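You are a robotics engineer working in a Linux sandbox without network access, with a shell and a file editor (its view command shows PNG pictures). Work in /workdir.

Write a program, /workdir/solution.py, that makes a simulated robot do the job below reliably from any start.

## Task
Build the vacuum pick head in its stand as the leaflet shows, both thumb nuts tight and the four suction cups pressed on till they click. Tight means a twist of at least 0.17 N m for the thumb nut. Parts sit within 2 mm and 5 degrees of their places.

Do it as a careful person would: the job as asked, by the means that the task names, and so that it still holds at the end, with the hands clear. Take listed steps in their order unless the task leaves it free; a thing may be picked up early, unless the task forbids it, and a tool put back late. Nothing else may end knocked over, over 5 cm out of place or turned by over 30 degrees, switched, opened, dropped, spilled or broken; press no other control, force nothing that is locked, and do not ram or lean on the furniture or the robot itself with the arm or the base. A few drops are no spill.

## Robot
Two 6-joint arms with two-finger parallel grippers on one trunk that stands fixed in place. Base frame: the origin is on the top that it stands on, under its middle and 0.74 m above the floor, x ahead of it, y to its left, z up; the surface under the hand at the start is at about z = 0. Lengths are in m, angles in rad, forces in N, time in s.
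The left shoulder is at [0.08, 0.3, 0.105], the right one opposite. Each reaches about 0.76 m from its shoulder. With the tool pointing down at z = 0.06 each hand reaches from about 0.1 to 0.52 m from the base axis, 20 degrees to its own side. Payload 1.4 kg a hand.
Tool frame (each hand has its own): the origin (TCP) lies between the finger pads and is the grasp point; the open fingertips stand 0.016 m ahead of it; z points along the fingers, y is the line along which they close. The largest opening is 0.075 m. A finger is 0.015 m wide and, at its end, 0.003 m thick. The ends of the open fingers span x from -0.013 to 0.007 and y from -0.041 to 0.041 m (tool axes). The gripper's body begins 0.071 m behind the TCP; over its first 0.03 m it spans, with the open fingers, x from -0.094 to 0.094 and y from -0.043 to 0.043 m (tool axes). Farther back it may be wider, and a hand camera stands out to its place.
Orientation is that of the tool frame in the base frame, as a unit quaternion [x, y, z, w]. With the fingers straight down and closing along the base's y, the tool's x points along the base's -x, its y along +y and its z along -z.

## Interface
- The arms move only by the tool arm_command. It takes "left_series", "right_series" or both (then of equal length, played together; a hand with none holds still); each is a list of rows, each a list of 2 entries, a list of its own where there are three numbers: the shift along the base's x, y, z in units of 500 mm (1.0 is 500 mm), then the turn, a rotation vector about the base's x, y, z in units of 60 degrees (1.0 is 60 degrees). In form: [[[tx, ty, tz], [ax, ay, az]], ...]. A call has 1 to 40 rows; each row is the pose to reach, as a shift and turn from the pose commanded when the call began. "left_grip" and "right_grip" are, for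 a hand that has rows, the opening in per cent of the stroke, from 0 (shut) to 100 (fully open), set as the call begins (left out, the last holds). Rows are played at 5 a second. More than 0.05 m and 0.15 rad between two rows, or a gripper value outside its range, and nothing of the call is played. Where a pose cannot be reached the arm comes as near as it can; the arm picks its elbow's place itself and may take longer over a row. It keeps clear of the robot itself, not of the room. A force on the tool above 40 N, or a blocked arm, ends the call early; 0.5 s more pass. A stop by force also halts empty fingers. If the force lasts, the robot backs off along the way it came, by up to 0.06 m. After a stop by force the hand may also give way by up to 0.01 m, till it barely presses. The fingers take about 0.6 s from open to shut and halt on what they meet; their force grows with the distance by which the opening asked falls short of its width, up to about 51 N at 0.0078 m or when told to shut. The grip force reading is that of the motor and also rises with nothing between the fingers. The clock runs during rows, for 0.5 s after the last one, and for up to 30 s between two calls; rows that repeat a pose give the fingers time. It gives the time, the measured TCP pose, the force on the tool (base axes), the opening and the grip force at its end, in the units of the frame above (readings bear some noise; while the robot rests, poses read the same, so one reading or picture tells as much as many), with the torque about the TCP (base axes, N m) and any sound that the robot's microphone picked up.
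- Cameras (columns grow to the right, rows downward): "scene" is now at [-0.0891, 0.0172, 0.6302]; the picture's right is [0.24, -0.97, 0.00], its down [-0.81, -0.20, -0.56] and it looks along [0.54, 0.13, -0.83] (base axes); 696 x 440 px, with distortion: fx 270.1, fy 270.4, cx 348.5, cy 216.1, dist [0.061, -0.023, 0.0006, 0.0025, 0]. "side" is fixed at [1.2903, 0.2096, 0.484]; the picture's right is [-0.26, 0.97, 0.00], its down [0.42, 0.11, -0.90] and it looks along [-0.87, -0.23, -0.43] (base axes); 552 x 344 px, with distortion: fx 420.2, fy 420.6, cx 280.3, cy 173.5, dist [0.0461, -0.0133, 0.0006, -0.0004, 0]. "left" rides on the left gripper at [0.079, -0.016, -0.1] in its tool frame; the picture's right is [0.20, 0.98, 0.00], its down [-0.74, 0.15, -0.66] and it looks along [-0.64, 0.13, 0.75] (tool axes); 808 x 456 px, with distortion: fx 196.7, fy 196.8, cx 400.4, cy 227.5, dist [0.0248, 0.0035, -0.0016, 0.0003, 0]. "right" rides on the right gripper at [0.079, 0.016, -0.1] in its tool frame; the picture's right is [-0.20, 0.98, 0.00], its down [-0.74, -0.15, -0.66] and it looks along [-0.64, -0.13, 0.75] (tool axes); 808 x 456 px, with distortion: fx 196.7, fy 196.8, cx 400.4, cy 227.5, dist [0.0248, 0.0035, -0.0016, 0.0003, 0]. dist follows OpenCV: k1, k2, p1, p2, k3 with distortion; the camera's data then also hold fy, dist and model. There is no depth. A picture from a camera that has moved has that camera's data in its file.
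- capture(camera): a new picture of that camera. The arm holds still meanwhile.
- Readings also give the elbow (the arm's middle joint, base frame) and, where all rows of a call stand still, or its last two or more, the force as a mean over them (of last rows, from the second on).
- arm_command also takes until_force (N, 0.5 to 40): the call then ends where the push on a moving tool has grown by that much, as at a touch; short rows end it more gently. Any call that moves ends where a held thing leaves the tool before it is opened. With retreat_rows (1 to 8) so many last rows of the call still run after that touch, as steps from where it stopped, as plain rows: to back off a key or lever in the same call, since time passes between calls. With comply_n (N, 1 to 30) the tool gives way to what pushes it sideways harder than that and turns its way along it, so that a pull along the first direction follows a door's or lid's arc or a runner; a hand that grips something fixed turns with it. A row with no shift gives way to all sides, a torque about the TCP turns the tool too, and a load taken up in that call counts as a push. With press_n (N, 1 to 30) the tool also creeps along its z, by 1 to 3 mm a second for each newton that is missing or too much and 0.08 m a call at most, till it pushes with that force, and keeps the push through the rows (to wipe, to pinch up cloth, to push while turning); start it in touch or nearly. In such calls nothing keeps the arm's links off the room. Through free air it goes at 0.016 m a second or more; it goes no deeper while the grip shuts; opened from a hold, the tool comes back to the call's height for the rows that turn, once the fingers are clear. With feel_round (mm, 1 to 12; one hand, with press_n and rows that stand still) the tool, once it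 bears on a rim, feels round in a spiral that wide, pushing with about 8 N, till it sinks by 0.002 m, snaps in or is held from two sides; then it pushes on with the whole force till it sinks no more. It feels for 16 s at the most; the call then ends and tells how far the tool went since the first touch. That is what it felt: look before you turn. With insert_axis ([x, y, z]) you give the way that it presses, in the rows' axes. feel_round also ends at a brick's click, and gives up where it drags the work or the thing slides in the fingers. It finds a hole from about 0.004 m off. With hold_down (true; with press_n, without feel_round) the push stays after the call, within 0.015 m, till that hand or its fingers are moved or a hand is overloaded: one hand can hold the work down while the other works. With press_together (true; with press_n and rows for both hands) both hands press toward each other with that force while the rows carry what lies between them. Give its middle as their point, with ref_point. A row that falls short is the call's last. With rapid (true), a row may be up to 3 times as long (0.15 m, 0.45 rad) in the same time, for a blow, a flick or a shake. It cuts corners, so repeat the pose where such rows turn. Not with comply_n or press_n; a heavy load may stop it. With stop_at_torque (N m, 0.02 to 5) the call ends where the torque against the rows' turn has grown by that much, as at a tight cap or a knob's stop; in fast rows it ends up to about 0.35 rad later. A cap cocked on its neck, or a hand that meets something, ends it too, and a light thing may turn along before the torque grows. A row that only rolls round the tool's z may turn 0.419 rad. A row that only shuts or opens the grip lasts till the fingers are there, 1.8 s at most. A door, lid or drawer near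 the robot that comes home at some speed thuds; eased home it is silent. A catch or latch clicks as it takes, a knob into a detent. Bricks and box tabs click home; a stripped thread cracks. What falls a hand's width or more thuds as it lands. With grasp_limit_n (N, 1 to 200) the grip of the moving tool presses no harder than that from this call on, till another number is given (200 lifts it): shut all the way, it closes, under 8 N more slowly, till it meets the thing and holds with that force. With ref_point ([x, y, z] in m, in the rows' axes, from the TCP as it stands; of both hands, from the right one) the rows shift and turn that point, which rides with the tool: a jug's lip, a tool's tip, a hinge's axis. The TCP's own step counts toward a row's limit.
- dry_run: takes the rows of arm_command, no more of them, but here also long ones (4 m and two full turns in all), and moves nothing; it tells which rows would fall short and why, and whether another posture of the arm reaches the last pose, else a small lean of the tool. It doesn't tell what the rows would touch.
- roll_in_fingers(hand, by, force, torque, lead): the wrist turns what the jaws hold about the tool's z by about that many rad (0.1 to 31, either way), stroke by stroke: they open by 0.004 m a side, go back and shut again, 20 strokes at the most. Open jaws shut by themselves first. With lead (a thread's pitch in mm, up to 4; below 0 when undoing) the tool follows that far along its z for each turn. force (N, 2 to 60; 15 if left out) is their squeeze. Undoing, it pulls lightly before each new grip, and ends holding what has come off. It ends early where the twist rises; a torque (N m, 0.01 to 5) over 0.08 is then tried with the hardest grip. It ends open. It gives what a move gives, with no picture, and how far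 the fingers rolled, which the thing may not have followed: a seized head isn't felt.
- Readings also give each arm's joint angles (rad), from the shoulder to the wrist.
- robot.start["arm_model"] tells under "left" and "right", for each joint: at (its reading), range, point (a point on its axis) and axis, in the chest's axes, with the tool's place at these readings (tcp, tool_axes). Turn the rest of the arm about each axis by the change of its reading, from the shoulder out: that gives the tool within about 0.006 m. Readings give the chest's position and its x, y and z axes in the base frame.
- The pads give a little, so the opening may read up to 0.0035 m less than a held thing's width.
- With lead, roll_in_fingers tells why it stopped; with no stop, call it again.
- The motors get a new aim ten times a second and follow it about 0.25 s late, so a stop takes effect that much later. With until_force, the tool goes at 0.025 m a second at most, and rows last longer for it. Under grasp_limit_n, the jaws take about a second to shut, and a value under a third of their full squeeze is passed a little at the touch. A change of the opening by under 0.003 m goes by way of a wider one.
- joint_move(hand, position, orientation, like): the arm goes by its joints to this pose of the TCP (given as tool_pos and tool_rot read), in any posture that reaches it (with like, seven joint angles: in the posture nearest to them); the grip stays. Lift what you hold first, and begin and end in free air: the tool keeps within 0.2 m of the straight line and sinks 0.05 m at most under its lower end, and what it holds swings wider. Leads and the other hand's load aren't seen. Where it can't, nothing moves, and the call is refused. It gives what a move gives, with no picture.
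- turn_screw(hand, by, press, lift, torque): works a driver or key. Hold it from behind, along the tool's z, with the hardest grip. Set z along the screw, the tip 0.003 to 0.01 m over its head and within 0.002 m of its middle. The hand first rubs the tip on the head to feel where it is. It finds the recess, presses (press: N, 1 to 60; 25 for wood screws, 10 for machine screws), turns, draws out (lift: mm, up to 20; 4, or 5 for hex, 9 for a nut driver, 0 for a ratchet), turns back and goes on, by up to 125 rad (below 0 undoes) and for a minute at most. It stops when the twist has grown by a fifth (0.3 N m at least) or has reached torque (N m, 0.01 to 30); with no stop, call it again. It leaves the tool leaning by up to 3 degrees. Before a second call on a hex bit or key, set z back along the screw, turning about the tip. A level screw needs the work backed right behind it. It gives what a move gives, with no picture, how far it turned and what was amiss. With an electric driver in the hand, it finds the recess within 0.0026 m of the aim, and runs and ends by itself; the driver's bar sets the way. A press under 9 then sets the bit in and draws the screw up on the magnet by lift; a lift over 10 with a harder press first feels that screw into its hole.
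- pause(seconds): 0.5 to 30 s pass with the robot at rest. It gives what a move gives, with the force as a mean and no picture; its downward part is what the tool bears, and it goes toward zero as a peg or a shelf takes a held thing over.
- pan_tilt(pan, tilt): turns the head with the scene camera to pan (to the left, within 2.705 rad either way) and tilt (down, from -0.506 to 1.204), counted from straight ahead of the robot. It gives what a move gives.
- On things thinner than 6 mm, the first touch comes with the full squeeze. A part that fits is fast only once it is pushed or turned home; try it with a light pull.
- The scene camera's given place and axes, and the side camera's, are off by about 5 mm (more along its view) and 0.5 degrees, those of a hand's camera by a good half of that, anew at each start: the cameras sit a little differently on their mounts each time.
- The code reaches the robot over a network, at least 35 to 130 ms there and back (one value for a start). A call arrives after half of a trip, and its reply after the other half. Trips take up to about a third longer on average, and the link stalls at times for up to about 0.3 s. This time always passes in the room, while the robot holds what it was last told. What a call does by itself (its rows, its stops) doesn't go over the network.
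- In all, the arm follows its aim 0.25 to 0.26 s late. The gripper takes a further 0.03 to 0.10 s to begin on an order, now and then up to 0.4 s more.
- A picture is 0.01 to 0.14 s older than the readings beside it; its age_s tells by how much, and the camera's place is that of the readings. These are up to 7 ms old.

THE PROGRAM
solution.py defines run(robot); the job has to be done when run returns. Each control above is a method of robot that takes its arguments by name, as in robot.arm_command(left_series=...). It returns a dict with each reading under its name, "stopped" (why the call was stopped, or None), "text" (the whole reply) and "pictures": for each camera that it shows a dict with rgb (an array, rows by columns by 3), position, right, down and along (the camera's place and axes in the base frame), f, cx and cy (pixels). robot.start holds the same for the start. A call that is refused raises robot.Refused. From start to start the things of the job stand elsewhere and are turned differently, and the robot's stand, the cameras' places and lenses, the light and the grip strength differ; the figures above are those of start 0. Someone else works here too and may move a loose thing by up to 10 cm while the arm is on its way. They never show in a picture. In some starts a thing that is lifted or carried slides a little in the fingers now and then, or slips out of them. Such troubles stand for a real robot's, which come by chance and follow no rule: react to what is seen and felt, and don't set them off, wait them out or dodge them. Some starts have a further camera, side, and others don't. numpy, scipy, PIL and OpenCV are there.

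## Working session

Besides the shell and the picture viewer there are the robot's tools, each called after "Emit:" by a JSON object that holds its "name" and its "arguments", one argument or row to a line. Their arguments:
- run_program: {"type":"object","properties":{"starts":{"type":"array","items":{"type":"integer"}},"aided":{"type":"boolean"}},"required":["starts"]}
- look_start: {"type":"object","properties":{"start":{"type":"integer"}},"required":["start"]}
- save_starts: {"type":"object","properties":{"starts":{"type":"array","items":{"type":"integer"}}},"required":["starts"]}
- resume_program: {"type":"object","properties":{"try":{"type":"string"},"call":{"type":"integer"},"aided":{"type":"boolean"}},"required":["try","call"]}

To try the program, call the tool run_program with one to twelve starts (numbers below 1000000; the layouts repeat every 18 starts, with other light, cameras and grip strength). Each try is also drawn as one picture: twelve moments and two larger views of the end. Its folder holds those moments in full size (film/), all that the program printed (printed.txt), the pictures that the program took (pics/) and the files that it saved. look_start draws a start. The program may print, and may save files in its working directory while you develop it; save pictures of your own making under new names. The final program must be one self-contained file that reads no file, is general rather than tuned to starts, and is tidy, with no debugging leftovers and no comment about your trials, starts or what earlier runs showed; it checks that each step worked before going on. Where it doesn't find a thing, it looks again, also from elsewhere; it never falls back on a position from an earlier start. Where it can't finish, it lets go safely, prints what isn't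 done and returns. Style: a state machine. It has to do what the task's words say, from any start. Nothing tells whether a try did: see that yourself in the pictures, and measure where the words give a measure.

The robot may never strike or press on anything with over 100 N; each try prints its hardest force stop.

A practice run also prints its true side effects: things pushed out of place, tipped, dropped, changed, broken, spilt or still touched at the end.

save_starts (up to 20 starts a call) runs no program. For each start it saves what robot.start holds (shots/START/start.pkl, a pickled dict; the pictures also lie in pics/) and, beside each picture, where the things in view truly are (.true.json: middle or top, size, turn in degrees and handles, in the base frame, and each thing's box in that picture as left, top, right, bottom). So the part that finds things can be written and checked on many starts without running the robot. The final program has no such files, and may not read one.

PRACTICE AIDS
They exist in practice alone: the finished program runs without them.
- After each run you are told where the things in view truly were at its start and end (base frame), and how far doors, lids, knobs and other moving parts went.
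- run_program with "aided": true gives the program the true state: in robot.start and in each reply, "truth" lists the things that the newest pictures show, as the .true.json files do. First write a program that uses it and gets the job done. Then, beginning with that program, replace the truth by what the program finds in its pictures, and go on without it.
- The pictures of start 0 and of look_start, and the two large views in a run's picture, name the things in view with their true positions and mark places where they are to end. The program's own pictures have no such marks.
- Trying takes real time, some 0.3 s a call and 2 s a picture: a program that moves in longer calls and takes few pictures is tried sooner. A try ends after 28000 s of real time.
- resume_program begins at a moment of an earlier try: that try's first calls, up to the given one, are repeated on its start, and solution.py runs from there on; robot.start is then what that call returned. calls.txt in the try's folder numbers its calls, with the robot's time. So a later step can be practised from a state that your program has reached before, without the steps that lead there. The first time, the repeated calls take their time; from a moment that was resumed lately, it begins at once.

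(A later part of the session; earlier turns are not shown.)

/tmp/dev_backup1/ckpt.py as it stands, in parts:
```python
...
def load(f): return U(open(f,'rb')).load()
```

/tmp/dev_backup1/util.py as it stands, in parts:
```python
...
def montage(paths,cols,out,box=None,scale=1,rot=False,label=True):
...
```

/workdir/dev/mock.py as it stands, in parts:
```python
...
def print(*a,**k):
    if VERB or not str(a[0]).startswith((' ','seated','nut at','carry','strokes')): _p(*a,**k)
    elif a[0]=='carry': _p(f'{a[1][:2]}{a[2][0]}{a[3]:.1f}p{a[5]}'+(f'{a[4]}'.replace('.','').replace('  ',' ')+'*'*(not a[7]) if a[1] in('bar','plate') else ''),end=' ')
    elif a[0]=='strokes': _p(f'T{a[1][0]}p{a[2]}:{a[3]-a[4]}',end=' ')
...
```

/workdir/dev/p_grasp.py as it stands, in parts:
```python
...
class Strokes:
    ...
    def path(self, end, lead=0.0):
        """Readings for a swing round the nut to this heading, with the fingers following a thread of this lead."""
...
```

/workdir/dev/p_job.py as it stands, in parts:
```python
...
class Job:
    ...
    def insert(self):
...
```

Emit:
{"name": "run_program", "arguments": {
  "starts": [1,10,6,0,15,16,8,11,2],
  "aided": true
}}

```text
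start 1: the program ran to its end; ended at 40 s after 10 calls; force stops 0; side effects: none; picture: runs/021_start1/film.png
truly, at the start (base frame, m): vacuum bar middle [0.727, -0.02, 0.045], turned -165.0 degrees; keeper plate middle [0.807, 0.17, 0.018], turned -160.0 degrees; cup stem middle [0.254, -0.093, 0.036], turned -150.0 degrees; cup stem middle [0.211, -0.118, 0.036], turned -150.0 degrees; cup stem middle [0.167, -0.143, 0.036], turned -150.0 degrees; cup stem middle [0.124, -0.168, 0.036], turned -150.0 degrees; suction cup middle [0.335, 0.034, 0.021], turned -173.0 degrees; suction cup middle [0.285, 0.027, 0.021], turned -173.0 degrees; suction cup middle [0.236, 0.021, 0.021], turned -173.0 degrees; suction cup middle [0.186, 0.014, 0.021], turned -173.0 degrees; thumb nut middle [0.291, 0.145, 0.008], turned -79.0 degrees; thumb nut middle [0.244, 0.209, 0.008], turned -55.0 degrees; leaflet middle [0.621, -0.266, 0.133], turned 174.0 degrees; peg board middle [0.26, 0.024, 0.008], turned -173.0 degrees; stem block middle [0.189, -0.13, 0.01], turned -150.0 degrees; plate rest middle [0.807, 0.17, 0.007], turned -160.0 degrees
truly, at the end (base frame, m): vacuum bar middle [0.727, -0.02, 0.045], turned -165.0 degrees; keeper plate middle [0.807, 0.17, 0.018], turned -160.0 degrees; cup stem middle [0.254, -0.093, 0.036], turned -150.0 degrees; cup stem middle [0.211, -0.118, 0.036], turned -150.0 degrees; cup stem middle [0.167, -0.143, 0.036], turned -150.0 degrees; cup stem middle [0.124, -0.168, 0.036], turned -150.0 degrees; suction cup middle [0.335, 0.034, 0.021], turned -173.0 degrees; suction cup middle [0.285, 0.027, 0.021], turned -173.0 degrees; suction cup middle [0.236, 0.021, 0.021], turned -173.0 degrees; suction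 cup middle [0.186, 0.014, 0.021], turned -173.0 degrees; thumb nut middle [0.291, 0.145, 0.008], turned -79.0 degrees; thumb nut middle [0.244, 0.209, 0.008], turned -55.0 degrees; stem block middle [0.189, -0.13, 0.01], turned -150.0 degrees; peg board middle [0.26, 0.024, 0.008], turned -173.0 degrees; leaflet middle [0.621, -0.266, 0.133], turned 174.0 degrees
case 1 plate inf [0.092 0.001 0.   ] 35
=== END None #10 t40 real112

start 10: the program ran to its end; ended at 93 s after 31 calls; force stops 0; side effects: none; picture: runs/021_start10/film.png
truly, at the start (base frame, m): vacuum bar middle [0.751, -0.025, 0.045], turned -169.0 degrees; keeper plate middle [0.744, 0.188, 0.018], turned -141.0 degrees; cup stem middle [0.255, -0.124, 0.036], turned 153.0 degrees; cup stem middle [0.211, -0.101, 0.036], turned 153.0 degrees; cup stem middle [0.166, -0.079, 0.036], turned 153.0 degrees; cup stem middle [0.121, -0.056, 0.036], turned 153.0 degrees; suction cup middle [0.303, 0.042, 0.021], turned -173.0 degrees; suction cup middle [0.253, 0.036, 0.021], turned -173.0 degrees; suction cup middle [0.203, 0.03, 0.021], turned -173.0 degrees; suction cup middle [0.154, 0.024, 0.021], turned -173.0 degrees; thumb nut middle [0.37, 0.207, 0.008], turned -115.0 degrees; thumb nut middle [0.255, 0.097, 0.008], turned -127.0 degrees; leaflet middle [0.604, -0.319, 0.133], turned -175.0 degrees; stem block middle [0.188, -0.09, 0.01], turned 153.0 degrees; peg board middle [0.228, 0.033, 0.008], turned -173.0 degrees; plate rest middle [0.744, 0.188, 0.007], turned -141.0 degrees
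truly, at the end (base frame, m): vacuum bar middle [0.751, -0.025, 0.045], turned -169.0 degrees; keeper plate middle [0.922, 0.106, 0.004], turned 173.0 degrees; cup stem middle [0.255, -0.124, 0.036], turned 153.0 degrees; cup stem middle [0.211, -0.101, 0.036], turned 153.0 degrees; cup stem middle [0.166, -0.079, 0.036], turned 153.0 degrees; cup stem middle [0.121, -0.056, 0.036], turned 153.0 degrees; suction cup middle [0.303, 0.042, 0.021], turned -173.0 degrees; suction cup middle [0.253, 0.036, 0.021], turned -173.0 degrees; suction cup middle [0.203, 0.03, 0.021], turned -173.0 degrees; suction cup middle [0.154, 0.024, 0.021], turned -173.0 degrees; thumb nut middle [0.37, 0.207, 0.008], turned -115.0 degrees; thumb nut middle [0.255, 0.097, 0.008], turned -127.0 degrees; plate rest middle [0.829, 0.197, 0.007], turned -132.0 degrees; bar rest middle [0.751, -0.025, 0.017], turned -169.0 degrees; stem block middle [0.188, -0.09, 0.01], turned 153.0 degrees; peg board middle [0.228, 0.033, 0.008], turned -173.0 degrees
case 10 plate 3.2 [-0.092  0.     0.003] 50
width 37.5
shut w0.0 s0.43 [-1.7 -2.2 -1.0] [-0.6 0.4 -0.1]
lifted w0.0 s0.47 [-4.0 3.0 -20.2] [3.4 9.5 -0.5]
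held w0.0 s0.64 [-4.0 3.0 -20.2] [3.4 9.5 -0.5]
held w0.0 s0.59 [-6.1 4.6 -19.3] [5.2 8.9 -0.8]
=== END None #31 t93 real183
Traceback (most recent call last):
  File "solution.py", line 1884, in run
    print(f'=== END {state} #{r.n} t{r.t:.0f} real{_time.time()-t0:.0f}'); _ck.save((job, state), f'ck{r.n:04d}.pkl')
                                                                           ~~~~~~~~^^^^^^^^^^^^^^^^^^^^^^^^^^^^^^^^^^
  File "/workdir/dev/ckpt.py", line 17, in save
    with open(f,'wb') as h: P(h).dump(o)
                            ~~~~~~~~~^^^
AttributeError: Can't get local object 'hook.<locals>.pinch'

start 6: the program ran to its end; ended at 100 s after 37 calls; force stops 0; side effects: head plate is still touched; picture: runs/021_start6/film.png
truly, at the start (base frame, m): vacuum bar middle [0.785, -0.073, 0.045], turned -171.0 degrees; keeper plate middle [0.772, 0.158, 0.018], turned 162.0 degrees; cup stem middle [0.355, -0.044, 0.036], turned -167.0 degrees; cup stem middle [0.306, -0.055, 0.036], turned -167.0 degrees; cup stem middle [0.257, -0.066, 0.036], turned -167.0 degrees; cup stem middle [0.208, -0.077, 0.036], turned -167.0 degrees; suction cup middle [0.254, 0.023, 0.021], turned 179.0 degrees; suction cup middle [0.204, 0.024, 0.021], turned 179.0 degrees; suction cup middle [0.154, 0.025, 0.021], turned 179.0 degrees; suction cup middle [0.104, 0.026, 0.021], turned 179.0 degrees; thumb nut middle [0.232, 0.154, 0.008], turned -84.0 degrees; thumb nut middle [0.203, 0.079, 0.008], turned -92.0 degrees; leaflet middle [0.623, -0.299, 0.133], turned 169.0 degrees; peg board middle [0.179, 0.025, 0.008], turned 179.0 degrees; stem block middle [0.282, -0.061, 0.01], turned -167.0 degrees; plate rest middle [0.772, 0.158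, 0.007], turned 162.0 degrees
truly, at the end (base frame, m): vacuum bar middle [0.785, -0.073, 0.045], turned -171.0 degrees; keeper plate middle [0.761, 0.192, 0.061], turned -180.0 degrees; cup stem middle [0.355, -0.044, 0.036], turned -167.0 degrees; cup stem middle [0.306, -0.055, 0.036], turned -167.0 degrees; cup stem middle [0.257, -0.066, 0.036], turned -167.0 degrees; cup stem middle [0.208, -0.077, 0.036], turned -167.0 degrees; suction cup middle [0.254, 0.023, 0.021], turned 179.0 degrees; suction cup middle [0.204, 0.024, 0.021], turned 179.0 degrees; suction cup middle [0.154, 0.025, 0.021], turned 179.0 degrees; suction cup middle [0.104, 0.026, 0.021], turned 179.0 degrees; thumb nut middle [0.232, 0.154, 0.008], turned -84.0 degrees; thumb nut middle [0.203, 0.079, 0.008], turned -92.0 degrees; plate rest middle [0.774, 0.159, 0.007], turned 163.0 degrees; bar rest middle [0.785, -0.073, 0.017], turned -171.0 degrees; stem block middle [0.282, -0.061, 0.01], turned -167.0 degrees; peg board middle [0.179, 0.025, 0.008], turned 179.0 degrees
case 6 plate 1.2 [0.092 0.001 0.   ] 50
width 34.9
shut w7.4 s0.34 [16.7 3.0 -28.9] [0.5 -4.3 0.1]
lifted w7.4 s0.70 [12.8 16.5 -39.3] [-0.6 -15.1 3.2]
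held w7.4 s0.71 [11.7 17.4 -39.7] [-0.3 -15.1 2.6]
held w7.4 s0.33 [11.7 17.4 -39.7] [-0.3 -15.1 2.6]
=== END None #37 t100 real233
Traceback (most recent call last):
  File "solution.py", line 1884, in run
    print(f'=== END {state} #{r.n} t{r.t:.0f} real{_time.time()-t0:.0f}'); _ck.save((job, state), f'ck{r.n:04d}.pkl')
                                                                           ~~~~~~~~^^^^^^^^^^^^^^^^^^^^^^^^^^^^^^^^^^
  File "/workdir/dev/ckpt.py", line 17, in save
    with open(f,'wb') as h: P(h).dump(o)
                            ~~~~~~~~~^^^
AttributeError: Can't get local object 'hook.<locals>.pinch'

start 0: the program ran to its end; ended at 90 s after 29 calls; force stops 0; side effects: head plate is still touched; picture: runs/021_start0/film.png
truly, at the start (base frame, m): vacuum bar middle [0.77, 0.018, 0.045], turned -180.0 degrees; keeper plate middle [0.71, 0.205, 0.018], turned -144.0 degrees; cup stem middle [0.291, -0.096, 0.036], turned -160.0 degrees; cup stem middle [0.244, -0.113, 0.036], turned -160.0 degrees; cup stem middle [0.197, -0.13, 0.036], turned -160.0 degrees; cup stem middle [0.15, -0.147, 0.036], turned -160.0 degrees; suction cup middle [0.274, 0.011, 0.021], turned -167.0 degrees; suction cup middle [0.226, -0.001, 0.021], turned -167.0 degrees; suction cup middle [0.177, -0.012, 0.021], turned -167.0 degrees; suction cup middle [0.128, -0.023, 0.021], turned -167.0 degrees; thumb nut middle [0.312, 0.145, 0.008], turned -114.0 degrees; thumb nut middle [0.208, 0.099, 0.008], turned -52.0 degrees; stem block middle [0.221, -0.121, 0.01], turned -160.0 degrees; leaflet middle [0.595, -0.322, 0.133], turned 180.0 degrees; peg board middle [0.201, -0.006, 0.008], turned -167.0 degrees; plate rest middle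 [0.71, 0.205, 0.007], turned -144.0 degrees
truly, at the end (base frame, m): vacuum bar middle [0.77, 0.018, 0.045], turned -180.0 degrees; keeper plate middle [0.702, 0.188, 0.058], turned -165.0 degrees; cup stem middle [0.291, -0.096, 0.036], turned -160.0 degrees; cup stem middle [0.244, -0.113, 0.036], turned -160.0 degrees; cup stem middle [0.197, -0.13, 0.036], turned -160.0 degrees; cup stem middle [0.15, -0.147, 0.036], turned -160.0 degrees; suction cup middle [0.274, 0.011, 0.021], turned -167.0 degrees; suction cup middle [0.226, -0.001, 0.021], turned -167.0 degrees; suction cup middle [0.177, -0.012, 0.021], turned -167.0 degrees; suction cup middle [0.128, -0.023, 0.021], turned -167.0 degrees; thumb nut middle [0.312, 0.145, 0.008], turned -114.0 degrees; thumb nut middle [0.208, 0.099, 0.008], turned -52.0 degrees; plate rest middle [0.71, 0.205, 0.007], turned -144.0 degrees; bar rest middle [0.77, 0.018, 0.017], turned -180.0 degrees; stem block middle [0.221, -0.121, 0.01], turned -160.0 degrees; peg board middle [0.201, -0.006, 0.008], turned -167.0 degrees
case 0 plate 1.4 [-0.092  0.     0.003] 47
width 33.7
shut w29.7 s0.63 [10.7 -2.3 0.7] [-0.3 0.5 -0.6]
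lifted w29.7 s0.87 [3.9 -2.4 -12.8] [2.7 8.5 -2.6]
held w29.7 s0.97 [3.4 -2.0 -12.3] [3.3 8.3 -2.5]
held w29.3 s0.98 [3.5 -2.0 -12.4] [3.2 8.4 -2.5]
=== END None #29 t90 real216
Traceback (most recent call last):
  File "solution.py", line 1884, in run
    print(f'=== END {state} #{r.n} t{r.t:.0f} real{_time.time()-t0:.0f}'); _ck.save((job, state), f'ck{r.n:04d}.pkl')
                                                                           ~~~~~~~~^^^^^^^^^^^^^^^^^^^^^^^^^^^^^^^^^^
  File "/workdir/dev/ckpt.py", line 17, in save
    with open(f,'wb') as h: P(h).dump(o)
                            ~~~~~~~~~^^^
AttributeError: Can't get local object 'hook.<locals>.pinch'

start 15: the program ran to its end; ended at 84 s after 28 calls; force stops 0; side effects: head plate is still touched; picture: runs/021_start15/film.png
truly, at the start (base frame, m): vacuum bar middle [0.689, 0.465, 0.045], turned -154.0 degrees; keeper plate middle [0.526, 0.577, 0.018], turned -125.0 degrees; cup stem middle [0.43, 0.033, 0.036], turned -155.0 degrees; cup stem middle [0.384, 0.012, 0.036], turned -155.0 degrees; cup stem middle [0.339, -0.009, 0.036], turned -155.0 degrees; cup stem middle [0.294, -0.03, 0.036], turned -155.0 degrees; suction cup middle [0.256, 0.045, 0.021], turned -150.0 degrees; suction cup middle [0.212, 0.02, 0.021], turned -150.0 degrees; suction cup middle [0.169, -0.005, 0.021], turned -150.0 degrees; suction cup middle [0.126, -0.03, 0.021], turned -150.0 degrees; thumb nut middle [0.299, 0.125, 0.008], turned -44.0 degrees; thumb nut middle [0.072, 0.054, 0.008], turned -30.0 degrees; stem block middle [0.362, 0.002, 0.01], turned -155.0 degrees; plate rest middle [0.526, 0.577, 0.007], turned -125.0 degrees; bar rest middle [0.689, 0.465, 0.017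], turned -154.0 degrees; peg board middle [0.191, 0.007, 0.008], turned -150.0 degrees
truly, at the end (base frame, m): vacuum bar middle [0.689, 0.465, 0.045], turned -154.0 degrees; keeper plate middle [0.513, 0.573, 0.063], turned -136.0 degrees; cup stem middle [0.43, 0.033, 0.036], turned -155.0 degrees; cup stem middle [0.384, 0.012, 0.036], turned -155.0 degrees; cup stem middle [0.339, -0.009, 0.036], turned -155.0 degrees; cup stem middle [0.294, -0.03, 0.036], turned -155.0 degrees; suction cup middle [0.256, 0.045, 0.021], turned -150.0 degrees; suction cup middle [0.212, 0.02, 0.021], turned -150.0 degrees; suction cup middle [0.169, -0.005, 0.021], turned -150.0 degrees; suction cup middle [0.126, -0.03, 0.021], turned -150.0 degrees; thumb nut middle [0.299, 0.125, 0.008], turned -44.0 degrees; thumb nut middle [0.072, 0.054, 0.008], turned -30.0 degrees; plate rest middle [0.527, 0.577, 0.007], turned -125.0 degrees; bar rest middle [0.689, 0.465, 0.017], turned -154.0 degrees; peg board middle [0.191, 0.007, 0.008], turned -150.0 degrees; stem block middle [0.362, 0.002, 0.01], turned -155.0 degrees
case 15 plate 0.7 [-0.092  0.     0.003] 41
width 31.3
shut w29.3 s0.86 [3.7 -19.4 -0.4] [-0.1 0.5 -11.6]
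lifted w29.3 s0.89 [0.8 -19.2 -0.2] [1.6 0.7 -11.8]
held w29.3 s0.65 [-1.4 -20.0 -19.1] [2.1 11.3 -12.5]
held w29.3 s0.68 [-2.1 -20.2 -19.5] [2.1 11.6 -12.8]
=== END None #28 t84 real208
Traceback (most recent call last):
  File "solution.py", line 1884, in run
    print(f'=== END {state} #{r.n} t{r.t:.0f} real{_time.time()-t0:.0f}'); _ck.save((job, state), f'ck{r.n:04d}.pkl')
                                                                           ~~~~~~~~^^^^^^^^^^^^^^^^^^^^^^^^^^^^^^^^^^
  File "/workdir/dev/ckpt.py", line 17, in save
    with open(f,'wb') as h: P(h).dump(o)
                            ~~~~~~~~~^^^
AttributeError: Can't get local object 'hook.<locals>.pinch'

start 16: the program ran to its end; ended at 66 s after 23 calls; force stops 0; side effects: none; picture: runs/021_start16/film.png
truly, at the start (base frame, m): vacuum bar middle [0.776, 0.012, 0.045], turned 176.0 degrees; keeper plate middle [0.639, 0.191, 0.018], turned 153.0 degrees; cup stem middle [0.344, -0.021, 0.036], turned -161.0 degrees; cup stem middle [0.296, -0.037, 0.036], turned -161.0 degrees; cup stem middle [0.249, -0.053, 0.036], turned -161.0 degrees; cup stem middle [0.202, -0.07, 0.036], turned -161.0 degrees; suction cup middle [0.274, 0.082, 0.021], turned -174.0 degrees; suction cup middle [0.225, 0.077, 0.021], turned -174.0 degrees; suction cup middle [0.175, 0.072, 0.021], turned -174.0 degrees; suction cup middle [0.125, 0.066, 0.021], turned -174.0 degrees; thumb nut middle [0.295, 0.232, 0.008], turned -66.0 degrees; thumb nut middle [0.237, 0.158, 0.008], turned -89.0 degrees; plate rest middle [0.639, 0.191, 0.007], turned 153.0 degrees; leaflet middle [0.581, -0.233, 0.133], turned 179.0 degrees; stem block middle [0.273, -0.045, 0.01], turned -161.0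 degrees; peg board middle [0.2, 0.074, 0.008], turned -174.0 degrees
truly, at the end (base frame, m): vacuum bar middle [0.768, 0.006, 0.045], turned 166.0 degrees; keeper plate middle [0.639, 0.191, 0.018], turned 153.0 degrees; cup stem middle [0.344, -0.021, 0.036], turned -161.0 degrees; cup stem middle [0.296, -0.037, 0.036], turned -161.0 degrees; cup stem middle [0.249, -0.053, 0.036], turned -161.0 degrees; cup stem middle [0.202, -0.07, 0.036], turned -161.0 degrees; suction cup middle [0.274, 0.082, 0.021], turned -174.0 degrees; suction cup middle [0.225, 0.077, 0.021], turned -174.0 degrees; suction cup middle [0.175, 0.072, 0.021], turned -174.0 degrees; suction cup middle [0.125, 0.066, 0.021], turned -174.0 degrees; thumb nut middle [0.295, 0.232, 0.008], turned -66.0 degrees; thumb nut middle [0.237, 0.158, 0.008], turned -89.0 degrees; bar rest middle [0.777, 0.012, 0.017], turned 176.0 degrees; plate rest middle [0.639, 0.191, 0.007], turned 153.0 degrees; leaflet middle [0.581, -0.233, 0.133], turned 179.0 degrees; stem block middle [0.273, -0.045, 0.01], turned -161.0 degrees
case 16 bar 5.6 [0.055 0.    0.01 ] 65
width 37.4
shut w35.6 s0.86 [-1.6 10.0 -2.2] [-0.7 -1.1 -10.8]
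Traceback (most recent call last):
  File "solution.py", line 1880, in run
    if _HOOK: state = _HOOK(job, state)
                      ~~~~~^^^^^^^^^^^^
  File "solution.py", line 1913, in hook
    job.take(); rel('lifted')
    ~~~~~~~~^^
  File "solution.py", line 1611, in take
    hand.move(grasp.above(hand.pose(), lift, True))
    ~~~~~~~~~^^^^^^^^^^^^^^^^^^^^^^^^^^^^^^^^^^^^^^
  File "solution.py", line 1842, in move
    ok = _move(self, T, *a, **o); d = difference(self.pose(), T)
  File "solution.py", line 1143, in move
    return self.follow(self.line(T, speed), **options)
           ~~~~~~~~~~~^^^^^^^^^^^^^^^^^^^^^^^^^^^^^^^^
  File "solution.py", line 1122, in follow
    if not self.send(aims + aims[-1:] * hold, **options):
           ~~~~~~~~~^^^^^^^^^^^^^^^^^^^^^^^^^^^^^^^^^^^^
  File "solution.py", line 1836, in send
    q0 = self.q.copy(); ok = _send(self, aims, width, **o); r = self.world.robot
                             ~~~~~^^^^^^^^^^^^^^^^^^^^^^^^
  File "solution.py", line 1105, in send
    raise Trouble(reply["stopped"] or "the arm can't get there")
<run_path>.Trouble: stopped in row 10 (left hand): the held thing left the tool; the commanded pose is now the measured one

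start 8: the program ran to its end; ended at 71 s after 28 calls; force stops 0; side effects: head bar is still touched; picture: runs/021_start8/film.png
truly, at the start (base frame, m): vacuum bar middle [0.711, 0.381, 0.045], turned -130.0 degrees; keeper plate middle [0.507, 0.508, 0.018], turned -162.0 degrees; cup stem middle [0.42, 0.094, 0.036], turned -137.0 degrees; cup stem middle [0.383, 0.06, 0.036], turned -137.0 degrees; cup stem middle [0.346, 0.026, 0.036], turned -137.0 degrees; cup stem middle [0.31, -0.008, 0.036], turned -137.0 degrees; suction cup middle [0.279, 0.064, 0.021], turned -150.0 degrees; suction cup middle [0.235, 0.039, 0.021], turned -150.0 degrees; suction cup middle [0.192, 0.014, 0.021], turned -150.0 degrees; suction cup middle [0.149, -0.011, 0.021], turned -150.0 degrees; thumb nut middle [0.163, 0.203, 0.008], turned -60.0 degrees; thumb nut middle [0.113, 0.066, 0.008], turned -11.0 degrees; plate rest middle [0.507, 0.508, 0.007], turned -162.0 degrees; stem block middle [0.365, 0.043, 0.01], turned -137.0 degrees; bar rest middle [0.711, 0.381, 0.017], turned -130.0 degrees; peg board middle [0.214, 0.026, 0.008], turned -150.0 degrees
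truly, at the end (base frame, m): vacuum bar middle [0.699, 0.366, 0.062], turned -149.0 degrees; keeper plate middle [0.507, 0.508, 0.018], turned -162.0 degrees; cup stem middle [0.42, 0.094, 0.036], turned -137.0 degrees; cup stem middle [0.383, 0.06, 0.036], turned -137.0 degrees; cup stem middle [0.346, 0.026, 0.036], turned -137.0 degrees; cup stem middle [0.31, -0.008, 0.036], turned -137.0 degrees; suction cup middle [0.279, 0.064, 0.021], turned -150.0 degrees; suction cup middle [0.235, 0.039, 0.021], turned -150.0 degrees; suction cup middle [0.192, 0.014, 0.021], turned -150.0 degrees; suction cup middle [0.149, -0.011, 0.021], turned -150.0 degrees; thumb nut middle [0.163, 0.203, 0.008], turned -60.0 degrees; thumb nut middle [0.113, 0.066, 0.008], turned -11.0 degrees; bar rest middle [0.711, 0.381, 0.017], turned -130.0 degrees; plate rest middle [0.507, 0.508, 0.007], turned -162.0 degrees; leaflet middle [0.585, -0.008, 0.133], turned -142.0 degrees; peg board middle [0.214, 0.026, 0.008], turned -150.0 degrees
case 8 bar 2.7 [-0.055  0.     0.01 ] 47
width 40.1
shut w35.8 s0.52 [8.3 2.6 0.8] [-0.1 0.2 -4.9]
Traceback (most recent call last):
  File "solution.py", line 1880, in run
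    if _HOOK: state = _HOOK(job, state)
                      ~~~~~^^^^^^^^^^^^
  File "solution.py", line 1913, in hook
    job.take(); rel('lifted')
    ~~~~~~~~^^
  File "solution.py", line 1611, in take
    hand.move(grasp.above(hand.pose(), lift, True))
    ~~~~~~~~~^^^^^^^^^^^^^^^^^^^^^^^^^^^^^^^^^^^^^^
  File "solution.py", line 1842, in move
    ok = _move(self, T, *a, **o); d = difference(self.pose(), T)
  File "solution.py", line 1143, in move
    return self.follow(self.line(T, speed), **options)
           ~~~~~~~~~~~^^^^^^^^^^^^^^^^^^^^^^^^^^^^^^^^
  File "solution.py", line 1122, in follow
    if not self.send(aims + aims[-1:] * hold, **options):
           ~~~~~~~~~^^^^^^^^^^^^^^^^^^^^^^^^^^^^^^^^^^^^
  File "solution.py", line 1836, in send
    q0 = self.q.copy(); ok = _send(self, aims, width, **o); r = self.world.robot
                             ~~~~~^^^^^^^^^^^^^^^^^^^^^^^^
  File "solution.py", line 1105, in send
    raise Trouble(reply["stopped"] or "the arm can't get there")
<run_path>.Trouble: stopped in row 9 (left hand): the arm was blocked; the commanded pose is now the measured one

start 11: the program ran to its end; ended at 103 s after 43 calls; force stops 0; side effects: head bar is still touched; picture: runs/021_start11/film.png
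truly, at the start (base frame, m): vacuum bar middle [0.739, 0.022, 0.045], turned 144.0 degrees; keeper plate middle [0.694, 0.201, 0.018], turned 148.0 degrees; cup stem middle [0.209, -0.094, 0.036], turned 174.0 degrees; cup stem middle [0.16, -0.089, 0.036], turned 174.0 degrees; cup stem middle [0.11, -0.084, 0.036], turned 174.0 degrees; cup stem middle [0.06, -0.079, 0.036], turned 174.0 degrees; suction cup middle [0.333, -0.004, 0.021], turned 156.0 degrees; suction cup middle [0.288, 0.017, 0.021], turned 156.0 degrees; suction cup middle [0.242, 0.037, 0.021], turned 156.0 degrees; suction cup middle [0.197, 0.058, 0.021], turned 156.0 degrees; thumb nut middle [0.223, 0.239, 0.008], turned -129.0 degrees; thumb nut middle [0.11, 0.071, 0.008], turned -122.0 degrees; leaflet middle [0.528, -0.225, 0.133], turned -177.0 degrees; peg board middle [0.265, 0.027, 0.008], turned 156.0 degrees; plate rest middle [0.694, 0.201, 0.007], turned 148.0 degrees; stem block middle [0.135, -0.086, 0.01], turned 174.0 degrees
truly, at the end (base frame, m): vacuum bar middle [0.734, 0.018, 0.078], turned 141.0 degrees; keeper plate middle [0.694, 0.201, 0.018], turned 148.0 degrees; cup stem middle [0.209, -0.094, 0.036], turned 174.0 degrees; cup stem middle [0.16, -0.089, 0.036], turned 174.0 degrees; cup stem middle [0.11, -0.084, 0.036], turned 174.0 degrees; cup stem middle [0.06, -0.079, 0.036], turned 174.0 degrees; suction cup middle [0.333, -0.004, 0.021], turned 156.0 degrees; suction cup middle [0.288, 0.017, 0.021], turned 156.0 degrees; suction cup middle [0.242, 0.037, 0.021], turned 156.0 degrees; suction cup middle [0.197, 0.058, 0.021], turned 156.0 degrees; thumb nut middle [0.223, 0.239, 0.008], turned -129.0 degrees; thumb nut middle [0.11, 0.071, 0.008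], turned -122.0 degrees; bar rest middle [0.739, 0.022, 0.017], turned 144.0 degrees; plate rest middle [0.694, 0.201, 0.007], turned 148.0 degrees; stem block middle [0.135, -0.086, 0.01], turned 174.0 degrees; leaflet middle [0.528, -0.225, 0.133], turned -177.0 degrees
case 11 bar 7.8 [ 0.02  -0.004  0.005] 56
width 42.2
shut w41.5 s0.80 [1.5 -1.8 -2.3] [0.5 -0.8 -0.0]
lifted w41.5 s0.89 [0.7 -0.9 -4.0] [2.2 -2.0 -0.1]
held w41.5 s0.86 [0.6 -1.0 -3.9] [2.2 -2.0 -0.1]
held w41.5 s0.90 [0.4 -0.9 -2.1] [1.8 -0.9 -0.1]
=== END None #43 t102 real223
Traceback (most recent call last):
  File "solution.py", line 1884, in run
    print(f'=== END {state} #{r.n} t{r.t:.0f} real{_time.time()-t0:.0f}'); _ck.save((job, state), f'ck{r.n:04d}.pkl')
                                                                           ~~~~~~~~^^^^^^^^^^^^^^^^^^^^^^^^^^^^^^^^^^
  File "/workdir/dev/ckpt.py", line 17, in save
    with open(f,'wb') as h: P(h).dump(o)
                            ~~~~~~~~~^^^
AttributeError: Can't get local object 'hook.<locals>.pinch'

start 2: the program ran to its end; ended at 89 s after 29 calls; force stops 0; side effects: head bar is still touched; picture: runs/021_start2/film.png
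truly, at the start (base frame, m): vacuum bar middle [0.7, 0.446, 0.045], turned -152.0 degrees; keeper plate middle [0.6, 0.55, 0.018], turned -97.0 degrees; cup stem middle [0.368, 0.058, 0.036], turned -120.0 degrees; cup stem middle [0.343, 0.014, 0.036], turned -120.0 degrees; cup stem middle [0.318, -0.029, 0.036], turned -120.0 degrees; cup stem middle [0.293, -0.072, 0.036], turned -120.0 degrees; suction cup middle [0.31, 0.102, 0.021], turned -137.0 degrees; suction cup middle [0.274, 0.067, 0.021], turned -137.0 degrees; suction cup middle [0.237, 0.033, 0.021], turned -137.0 degrees; suction cup middle [0.201, -0.001, 0.021], turned -137.0 degrees; thumb nut middle [0.122, 0.228, 0.008], turned -36.0 degrees; thumb nut middle [0.137, -0.027, 0.008], turned -67.0 degrees; peg board middle [0.255, 0.05, 0.008], turned -137.0 degrees; stem block middle [0.331, -0.007, 0.01], turned -120.0 degrees; plate rest middle [0.6, 0.55, 0.007], turned -97.0 degrees; bar rest middle [0.7, 0.446, 0.017], turned -152.0 degrees
truly, at the end (base frame, m): vacuum bar middle [0.672, 0.446, 0.096], turned -163.0 degrees; keeper plate middle [0.6, 0.55, 0.018], turned -97.0 degrees; cup stem middle [0.368, 0.058, 0.036], turned -120.0 degrees; cup stem middle [0.343, 0.014, 0.036], turned -120.0 degrees; cup stem middle [0.318, -0.029, 0.036], turned -120.0 degrees; cup stem middle [0.293, -0.072, 0.036], turned -120.0 degrees; suction cup middle [0.31, 0.102, 0.021], turned -137.0 degrees; suction cup middle [0.274, 0.067, 0.021], turned -137.0 degrees; suction cup middle [0.237, 0.033, 0.021], turned -137.0 degrees; suction cup middle [0.201, -0.001, 0.021], turned -137.0 degrees; thumb nut middle [0.122, 0.228, 0.008], turned -36.0 degrees; thumb nut middle [0.137, -0.027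, 0.008], turned -67.0 degrees; bar rest middle [0.7, 0.446, 0.017], turned -152.0 degrees; plate rest middle [0.6, 0.55, 0.007], turned -97.0 degrees; stem block middle [0.331, -0.007, 0.01], turned -120.0 degrees; peg board middle [0.255, 0.05, 0.008], turned -137.0 degrees
case 2 bar 1.4 [-0.055 -0.002  0.004] 53
width 42.0
shut w37.3 s0.31 [-5.1 1.3 -7.6] [0.6 1.5 0.2]
lifted w36.0 s0.46 [-6.9 1.5 -9.6] [4.7 5.4 1.5]
held w36.0 s0.48 [-8.1 1.7 -11.9] [4.9 6.2 1.5]
held w36.0 s0.32 [-8.1 1.7 -11.9] [4.9 6.2 1.5]
=== END None #29 t89 real227
Traceback (most recent call last):
  File "solution.py", line 1884, in run
    print(f'=== END {state} #{r.n} t{r.t:.0f} real{_time.time()-t0:.0f}'); _ck.save((job, state), f'ck{r.n:04d}.pkl')
                                                                           ~~~~~~~~^^^^^^^^^^^^^^^^^^^^^^^^^^^^^^^^^^
  File "/workdir/dev/ckpt.py", line 17, in save
    with open(f,'wb') as h: P(h).dump(o)
                            ~~~~~~~~~^^^
AttributeError: Can't get local object 'hook.<locals>.pinch'
```

View /workdir/runs/021_start10/film.png

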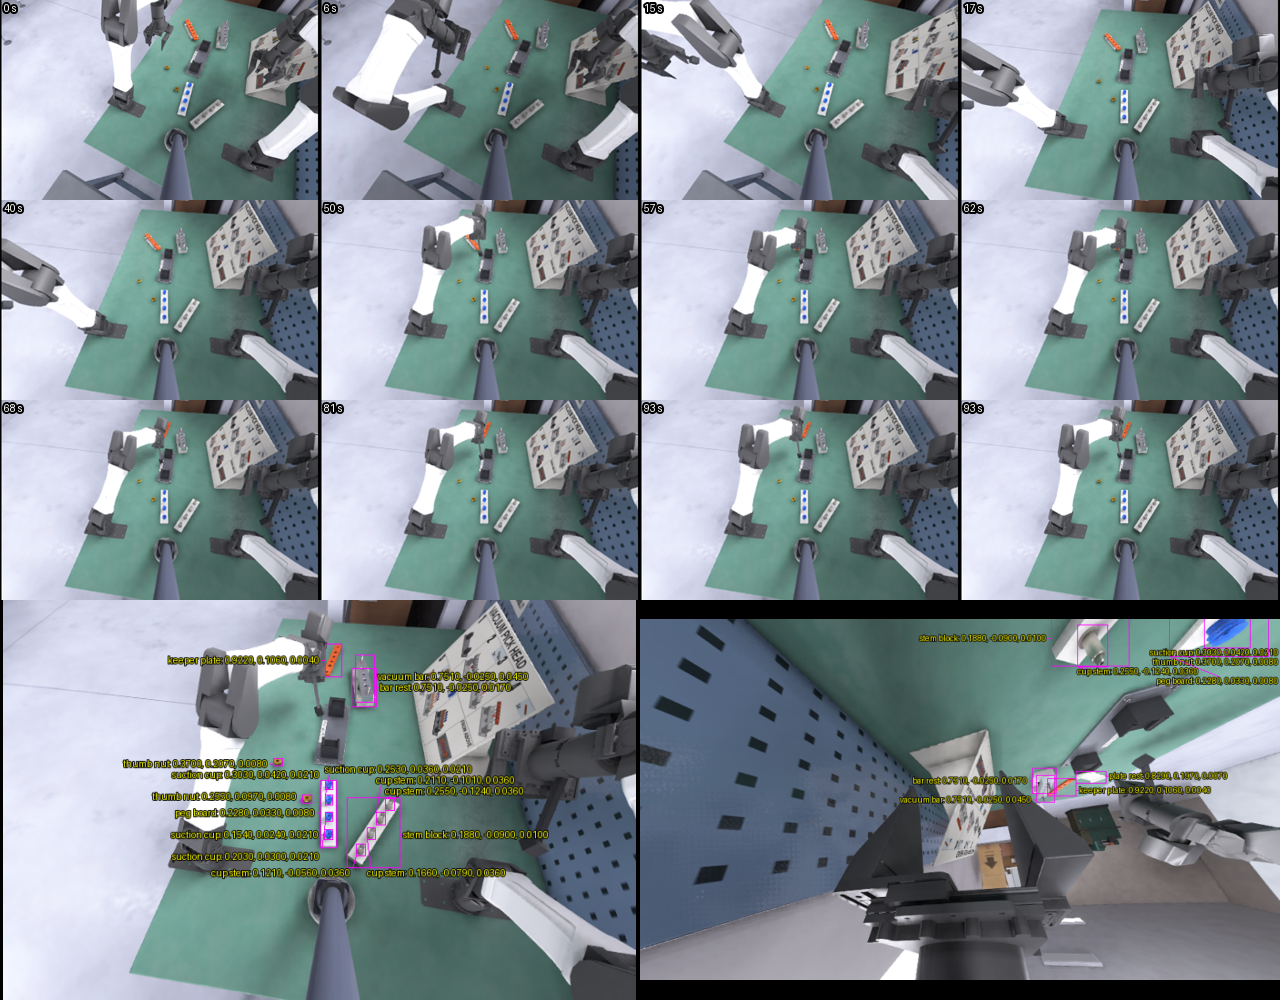

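```bash
cd /workdir/runs && cut -c1-230 021_start10/trace.txt | tail -32 | head -24; echo; cut -c1-230 021_start16/trace.txt | grep -v '^  File\|^    [a-z~_]' | tail -16 | head -12
```

```text
  #22 t66 l n6 p[677.7 132.7 30.2] dq[0 -2 3 1 10 -1] lag[-5 18 -6 12 -2 -6] F[-2 0 1] w0.0 {'grasp_limit_n': 200}
width 37.5
  #23 LOOK l False sup0.29 z2.0 jump[0.6 0.8 0.4][0.0 -0.0 0.0] pl0.2 pl0.4 cpu1.8
      sees plate s0.43 at[756.6 190.6 14.0] up[0.0 0.0] yaw39.4 x[-0.8 -0.3 0.0 0.0 0.0 -0.2] true[922 106 4] yaw173.0 tilt0 err[-165.4 84.6 14.0]
shut w0.0 s0.43 [-1.7 -2.2 -1.0] [-0.6 0.4 -0.1]
  #24 LOOK l False sup0.30 z1.7 jump[-0.0 0.1 -0.1][0.0 0.0 0.0] pl0.2 pl0.4 cpu1.3
      sees plate s0.44 at[756.6 190.6 14.0] up[0.0 0.0] yaw39.4 x[-0.8 -0.3 0.0 0.0 0.0 -0.2] true[922 106 4] yaw173.0 tilt0 err[-165.4 84.6 14.0]
  #25 t71 l n6 p[674.4 134.7 66.2] dq[8 -61 -12 52 14 11] lag[8 -35 -15 15 11 8] F[-0 2 -4] w0.0
      miss[5.1 2.7 5.8] [-0.2 -1.4 0.6]
  #26 LOOK l True sup0.47 z3.1 jump[0.9 1.4 -0.4][-0.0 0.0 0.3] pl0.1 pl0.5 cpu1.3
      held plate s0.47 at[748.4 197.1 31.7] up[8.1 3.0] yaw40.1 x[-3.4 3.2 -19.4 69.9 159.9 -5.4] true[922 106 4] yaw173.0 tilt0 err[-173.0 91.3 31.6]
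lifted w0.0 s0.47 [-4.0 3.0 -20.2] [3.4 9.5 -0.5]
  #28 LOOK l True sup0.45 z3.2 jump[0.3 -0.1 0.5][-0.0 -0.0 -0.0] pl0.1 pl0.6 cpu1.3
      held plate s0.64 at[749.1 195.6 34.9] up[7.8 3.1] yaw39.9 x[-3.4 3.2 -19.4 69.9 159.9 -5.4] true[922 106 4] yaw173.0 tilt0 err[-172.3 89.8 34.9]
held w0.0 s0.64 [-4.0 3.0 -20.2] [3.4 9.5 -0.5]
  #29 t84 l n6 p[659.9 141.9 96.6] dq[-5 -141 166 -54 0 -8] lag[-9 -32 15 -18 -8 -12] F[12 -5 1] w0.0
      miss[4.1 -2.9 7.8] [-0.3 -1.6 -0.1]
  #31 LOOK l True sup0.58 z3.7 jump[1.8 -0.9 0.8][0.2 -0.1 -0.3] pl0.6 cpu1.8
      held plate s0.59 at[733.2 201.8 66.7] up[6.8 1.4] yaw39.3 x[-5.5 4.8 -18.4 100.4 149.0 -10.5] true[922 106 4] yaw173.0 tilt0 err[-188.3 95.9 66.7]
held w0.0 s0.59 [-6.1 4.6 -19.3] [5.2 8.9 -0.8]
=== END None #31 t93 real183
Traceback (most recent call last):
  File "solution.py", line 1884, in run
    print(f'=== END {state} #{r.n} t{r.t:.0f} real{_time.time()-t0:.0f}'); _ck.save((job, state), f'ck{r.n:04d}.pkl')

width 37.4
  #21 LOOK l True sup0.85 z4.7 jump[0.7 -0.5 -0.1][-0.1 -0.1 -0.2] ba0.8 ba0.9 cpu1.1
      sees bar s0.86 at[786.0 9.2 34.0] up[0.0 0.0] yaw164.6 x[-3.3 12.2 0.0 0.0 0.0 -194.6] true[779 1 45] yaw166.0 tilt1 err[7.0 8.2 0.0]
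shut w35.6 s0.86 [-1.6 10.0 -2.2] [-0.7 -1.1 -10.8]
  #22 LOOK l True sup0.85 z1.1 jump[0.5 0.3 0.0][-0.0 -0.1 -0.1] ba0.8 ba0.9 cpu0.9
      sees bar s0.86 at[786.5 9.3 34.0] up[0.0 0.0] yaw164.5 x[-3.4 12.2 0.0 0.0 0.0 -194.9] true[779 1 45] yaw166.0 tilt1 err[7.5 8.3 0.0]
  #23 arm_command !! stopped in row 10 (left hand): the held thing left the tool; the commanded pose is now the measured one ['stopped in row 10 (left hand): the held thing left the tool; the commanded pose is now the measured one
Traceback (most recent call last):
```

```bash
cd /workdir/runs && python3 - <<'E'
import sys;sys.path.insert(0,'/workdir/dev')
from util import *
montage(['021_start16/ov0019.jpg','021_start16/ov0022.jpg','021_start8/ov0026.jpg','021_start0/ov0027.jpg'] if os.path.exists('021_start16/ov0019.jpg') and os.path.exists('021_start0/ov0027.jpg') else sorted(__import__('glob').glob('021_start16/ov*'))[-2:]+sorted(__import__('glob').glob('021_start8/ov*'))[-1:]+sorted(__import__('glob').glob('021_start0/ov*'))[-1:],2,'/tmp/a.png',scale=.7)
E
grep -A1 '#2[0-9] ' 021_start8/trace.txt | cut -c1-200 | tail -14; python3 - <<'E'
import pickle
for s in (16,8):
    try:
        L=pickle.load(open(f'/workdir/runs/021_start{s}/log.pkl','rb'));print(L[-1][3]['text'][:1500])
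    except Exception as e: print(e)
E
```

```text
      nudge[-0.2 0.3 -2.9] -> [-0.0 0.2 -2.4] [0.4 0.2 0.2]
  #23 t62 l n2 p[666.4 338.3 55.1] dq[-0 -0 0 -0 -0 0] lag[-3 -35 3 -10 8 12] F[9 -0 -0] w52.0
      nudge[-0.0 0.2 -2.4] -> [-0.0 0.3 -2.3] [0.4 0.2 0.2]
  #24 LOOK l True sup0.85 z2.5 jump[0.1 0.3 0.2][-0.0 -0.1 0.0] ba0.9 ba0.8 cpu0.9
      sees bar s0.82 at[707.2 384.1 34.0] up[0.0 0.0] yaw50.5 x[-0.3 -0.2 0.0 0.0 0.0 0.5] true[711 381 45] yaw-130.0 tilt0 err[-3.8 3.1 0.0]
  #25 t65 l n6 p[666.5 338.7 55.8] dq[0 1 -3 3 4 6] lag[-1 -32 3 -12 7 7] F[13 -1 0] w35.8 {'grasp_limit_n': 200}
width 40.1
  #26 LOOK l True sup0.76 z2.9 jump[-0.3 1.2 0.5][-0.0 -0.0 0.1] ba0.8 ba0.5 cpu1.8
      sees bar s0.52 at[709.8 394.3 34.0] up[0.0 0.0] yaw46.1 x[9.0 4.4 0.0 0.0 0.0 -73.7] true[727 370 45] yaw-150.0 tilt0 err[-17.2 24.3 0.0]
--
  #27 LOOK l True sup0.76 z1.1 jump[-0.0 0.0 0.0][-0.0 -0.0 -0.0] ba0.8 ba0.5 cpu0.9
      sees bar s0.52 at[710.0 394.5 34.0] up[0.0 0.0] yaw46.1 x[9.2 4.4 0.0 0.0 0.0 -73.2] true[727 370 45] yaw-150.0 tilt0 err[-17.0 24.5 0.0]
  #28 arm_command !! stopped in row 9 (left hand): the arm was blocked; the commanded pose is now the measured one ['stopped in row 9 (left hand): the arm was blocked; the commanded pose is now the me
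Traceback (most recent call last):
time: 66.1
left_tool_pos: [0.7104, 0.0154, 0.1807]
left_tool_rot: [0.083, 0.773, -0.092, 0.622]
left_contact_force: [0.3, -1.0, 0.1]
left_mean force: [6.85, -2.68, 1.15]
left_moment: [0.01, -0.02, 0.0]
left_width: 0.0
left_finger_force: 43.2
left_joint angles: [0.452, 0.948, 0.0, 0.806, 0.031, 1.763, 0.08]
left_elbow: [0.2697, 0.1985, 0.2597]
right_tool_pos: [0.2124, -0.2995, 0.1992]
right_tool_rot: [-0.01, 0.964, 0.0, 0.265]
right_contact_force: [-0.3, 0.1, 0.8]
right_mean force: [0.19, -0.02, 0.51]
right_moment: [0.05, 0.02, 0.0]
right_width: 0.075
right_finger_force: 0.0
right_joint angles: [0.01, -0.712, 0.0, 2.012, 1.306, 1.571, -0.012]
right_elbow: [-0.0936, -0.3028, 0.3049]
left joints allow a turn about the tool's z of: [2.094, -1.92]
chest position: [0.0001, -0.0, 0.1048]
chest axes: [[1.0, 0.0, 0.0], [0.0, 1.0, 0.0], [0.0, 0.0, 1.0]]
head pan, tilt: [0.15, 1.031]
stopped in row 10 (left hand): the held thing left the tool; the commanded pose is now the measured one
time: 71.1
left_tool_pos: [0.6446, 0.3294, 0.0977]
left_tool_rot: [-0.24, 0.881, 0.123, 0.39]
left_contact_force: [-0.9, 0.1, -1.7]
left_mean force: [1.07, 0.98, -8.95]
left_moment: [-0.09, 0.12, 0.07]
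left_width: 0.0359
left_finger_force: 52.7
left_joint angles: [0.045, 0.773, 0.0, 1.031, 0.599, 2.016, 0.403]
left_elbow: [0.2643, 0.2904, 0.2933]
right_tool_pos: [0.2146, -0.2996, 0.1982]
right_tool_rot: [-0.009, 0.964, -0.004, 0.266]
right_contact_force: [0.6, -0.8, 1.3]
right_mean force: [-0.64, -0.01, 0.79]
right_moment: [0.0, -0.02, 0.02]
right_width: 0.0748
right_finger_force: 0.0
right_joint angles: [0.019, -0.71, 0.0, 2.018, 1.293, 1.585, -0.003]
right_elbow: [-0.0942, -0.3048, 0.3048]
left joints allow a turn about the tool's z of: [2.443, -1.571]
chest position: [-0.0, 0.0001, 0.105]
chest axes: [[1.0, 0.0, -0.0001], [0.0, 1.0, -0.0001], [0.0001, 0.0001, 1.0]]
head pan, tilt: [0.152, 1.031]
stops so far: 1
stopped in row 9 (left hand): the arm was blocked; the commanded pose is now the measured one
```

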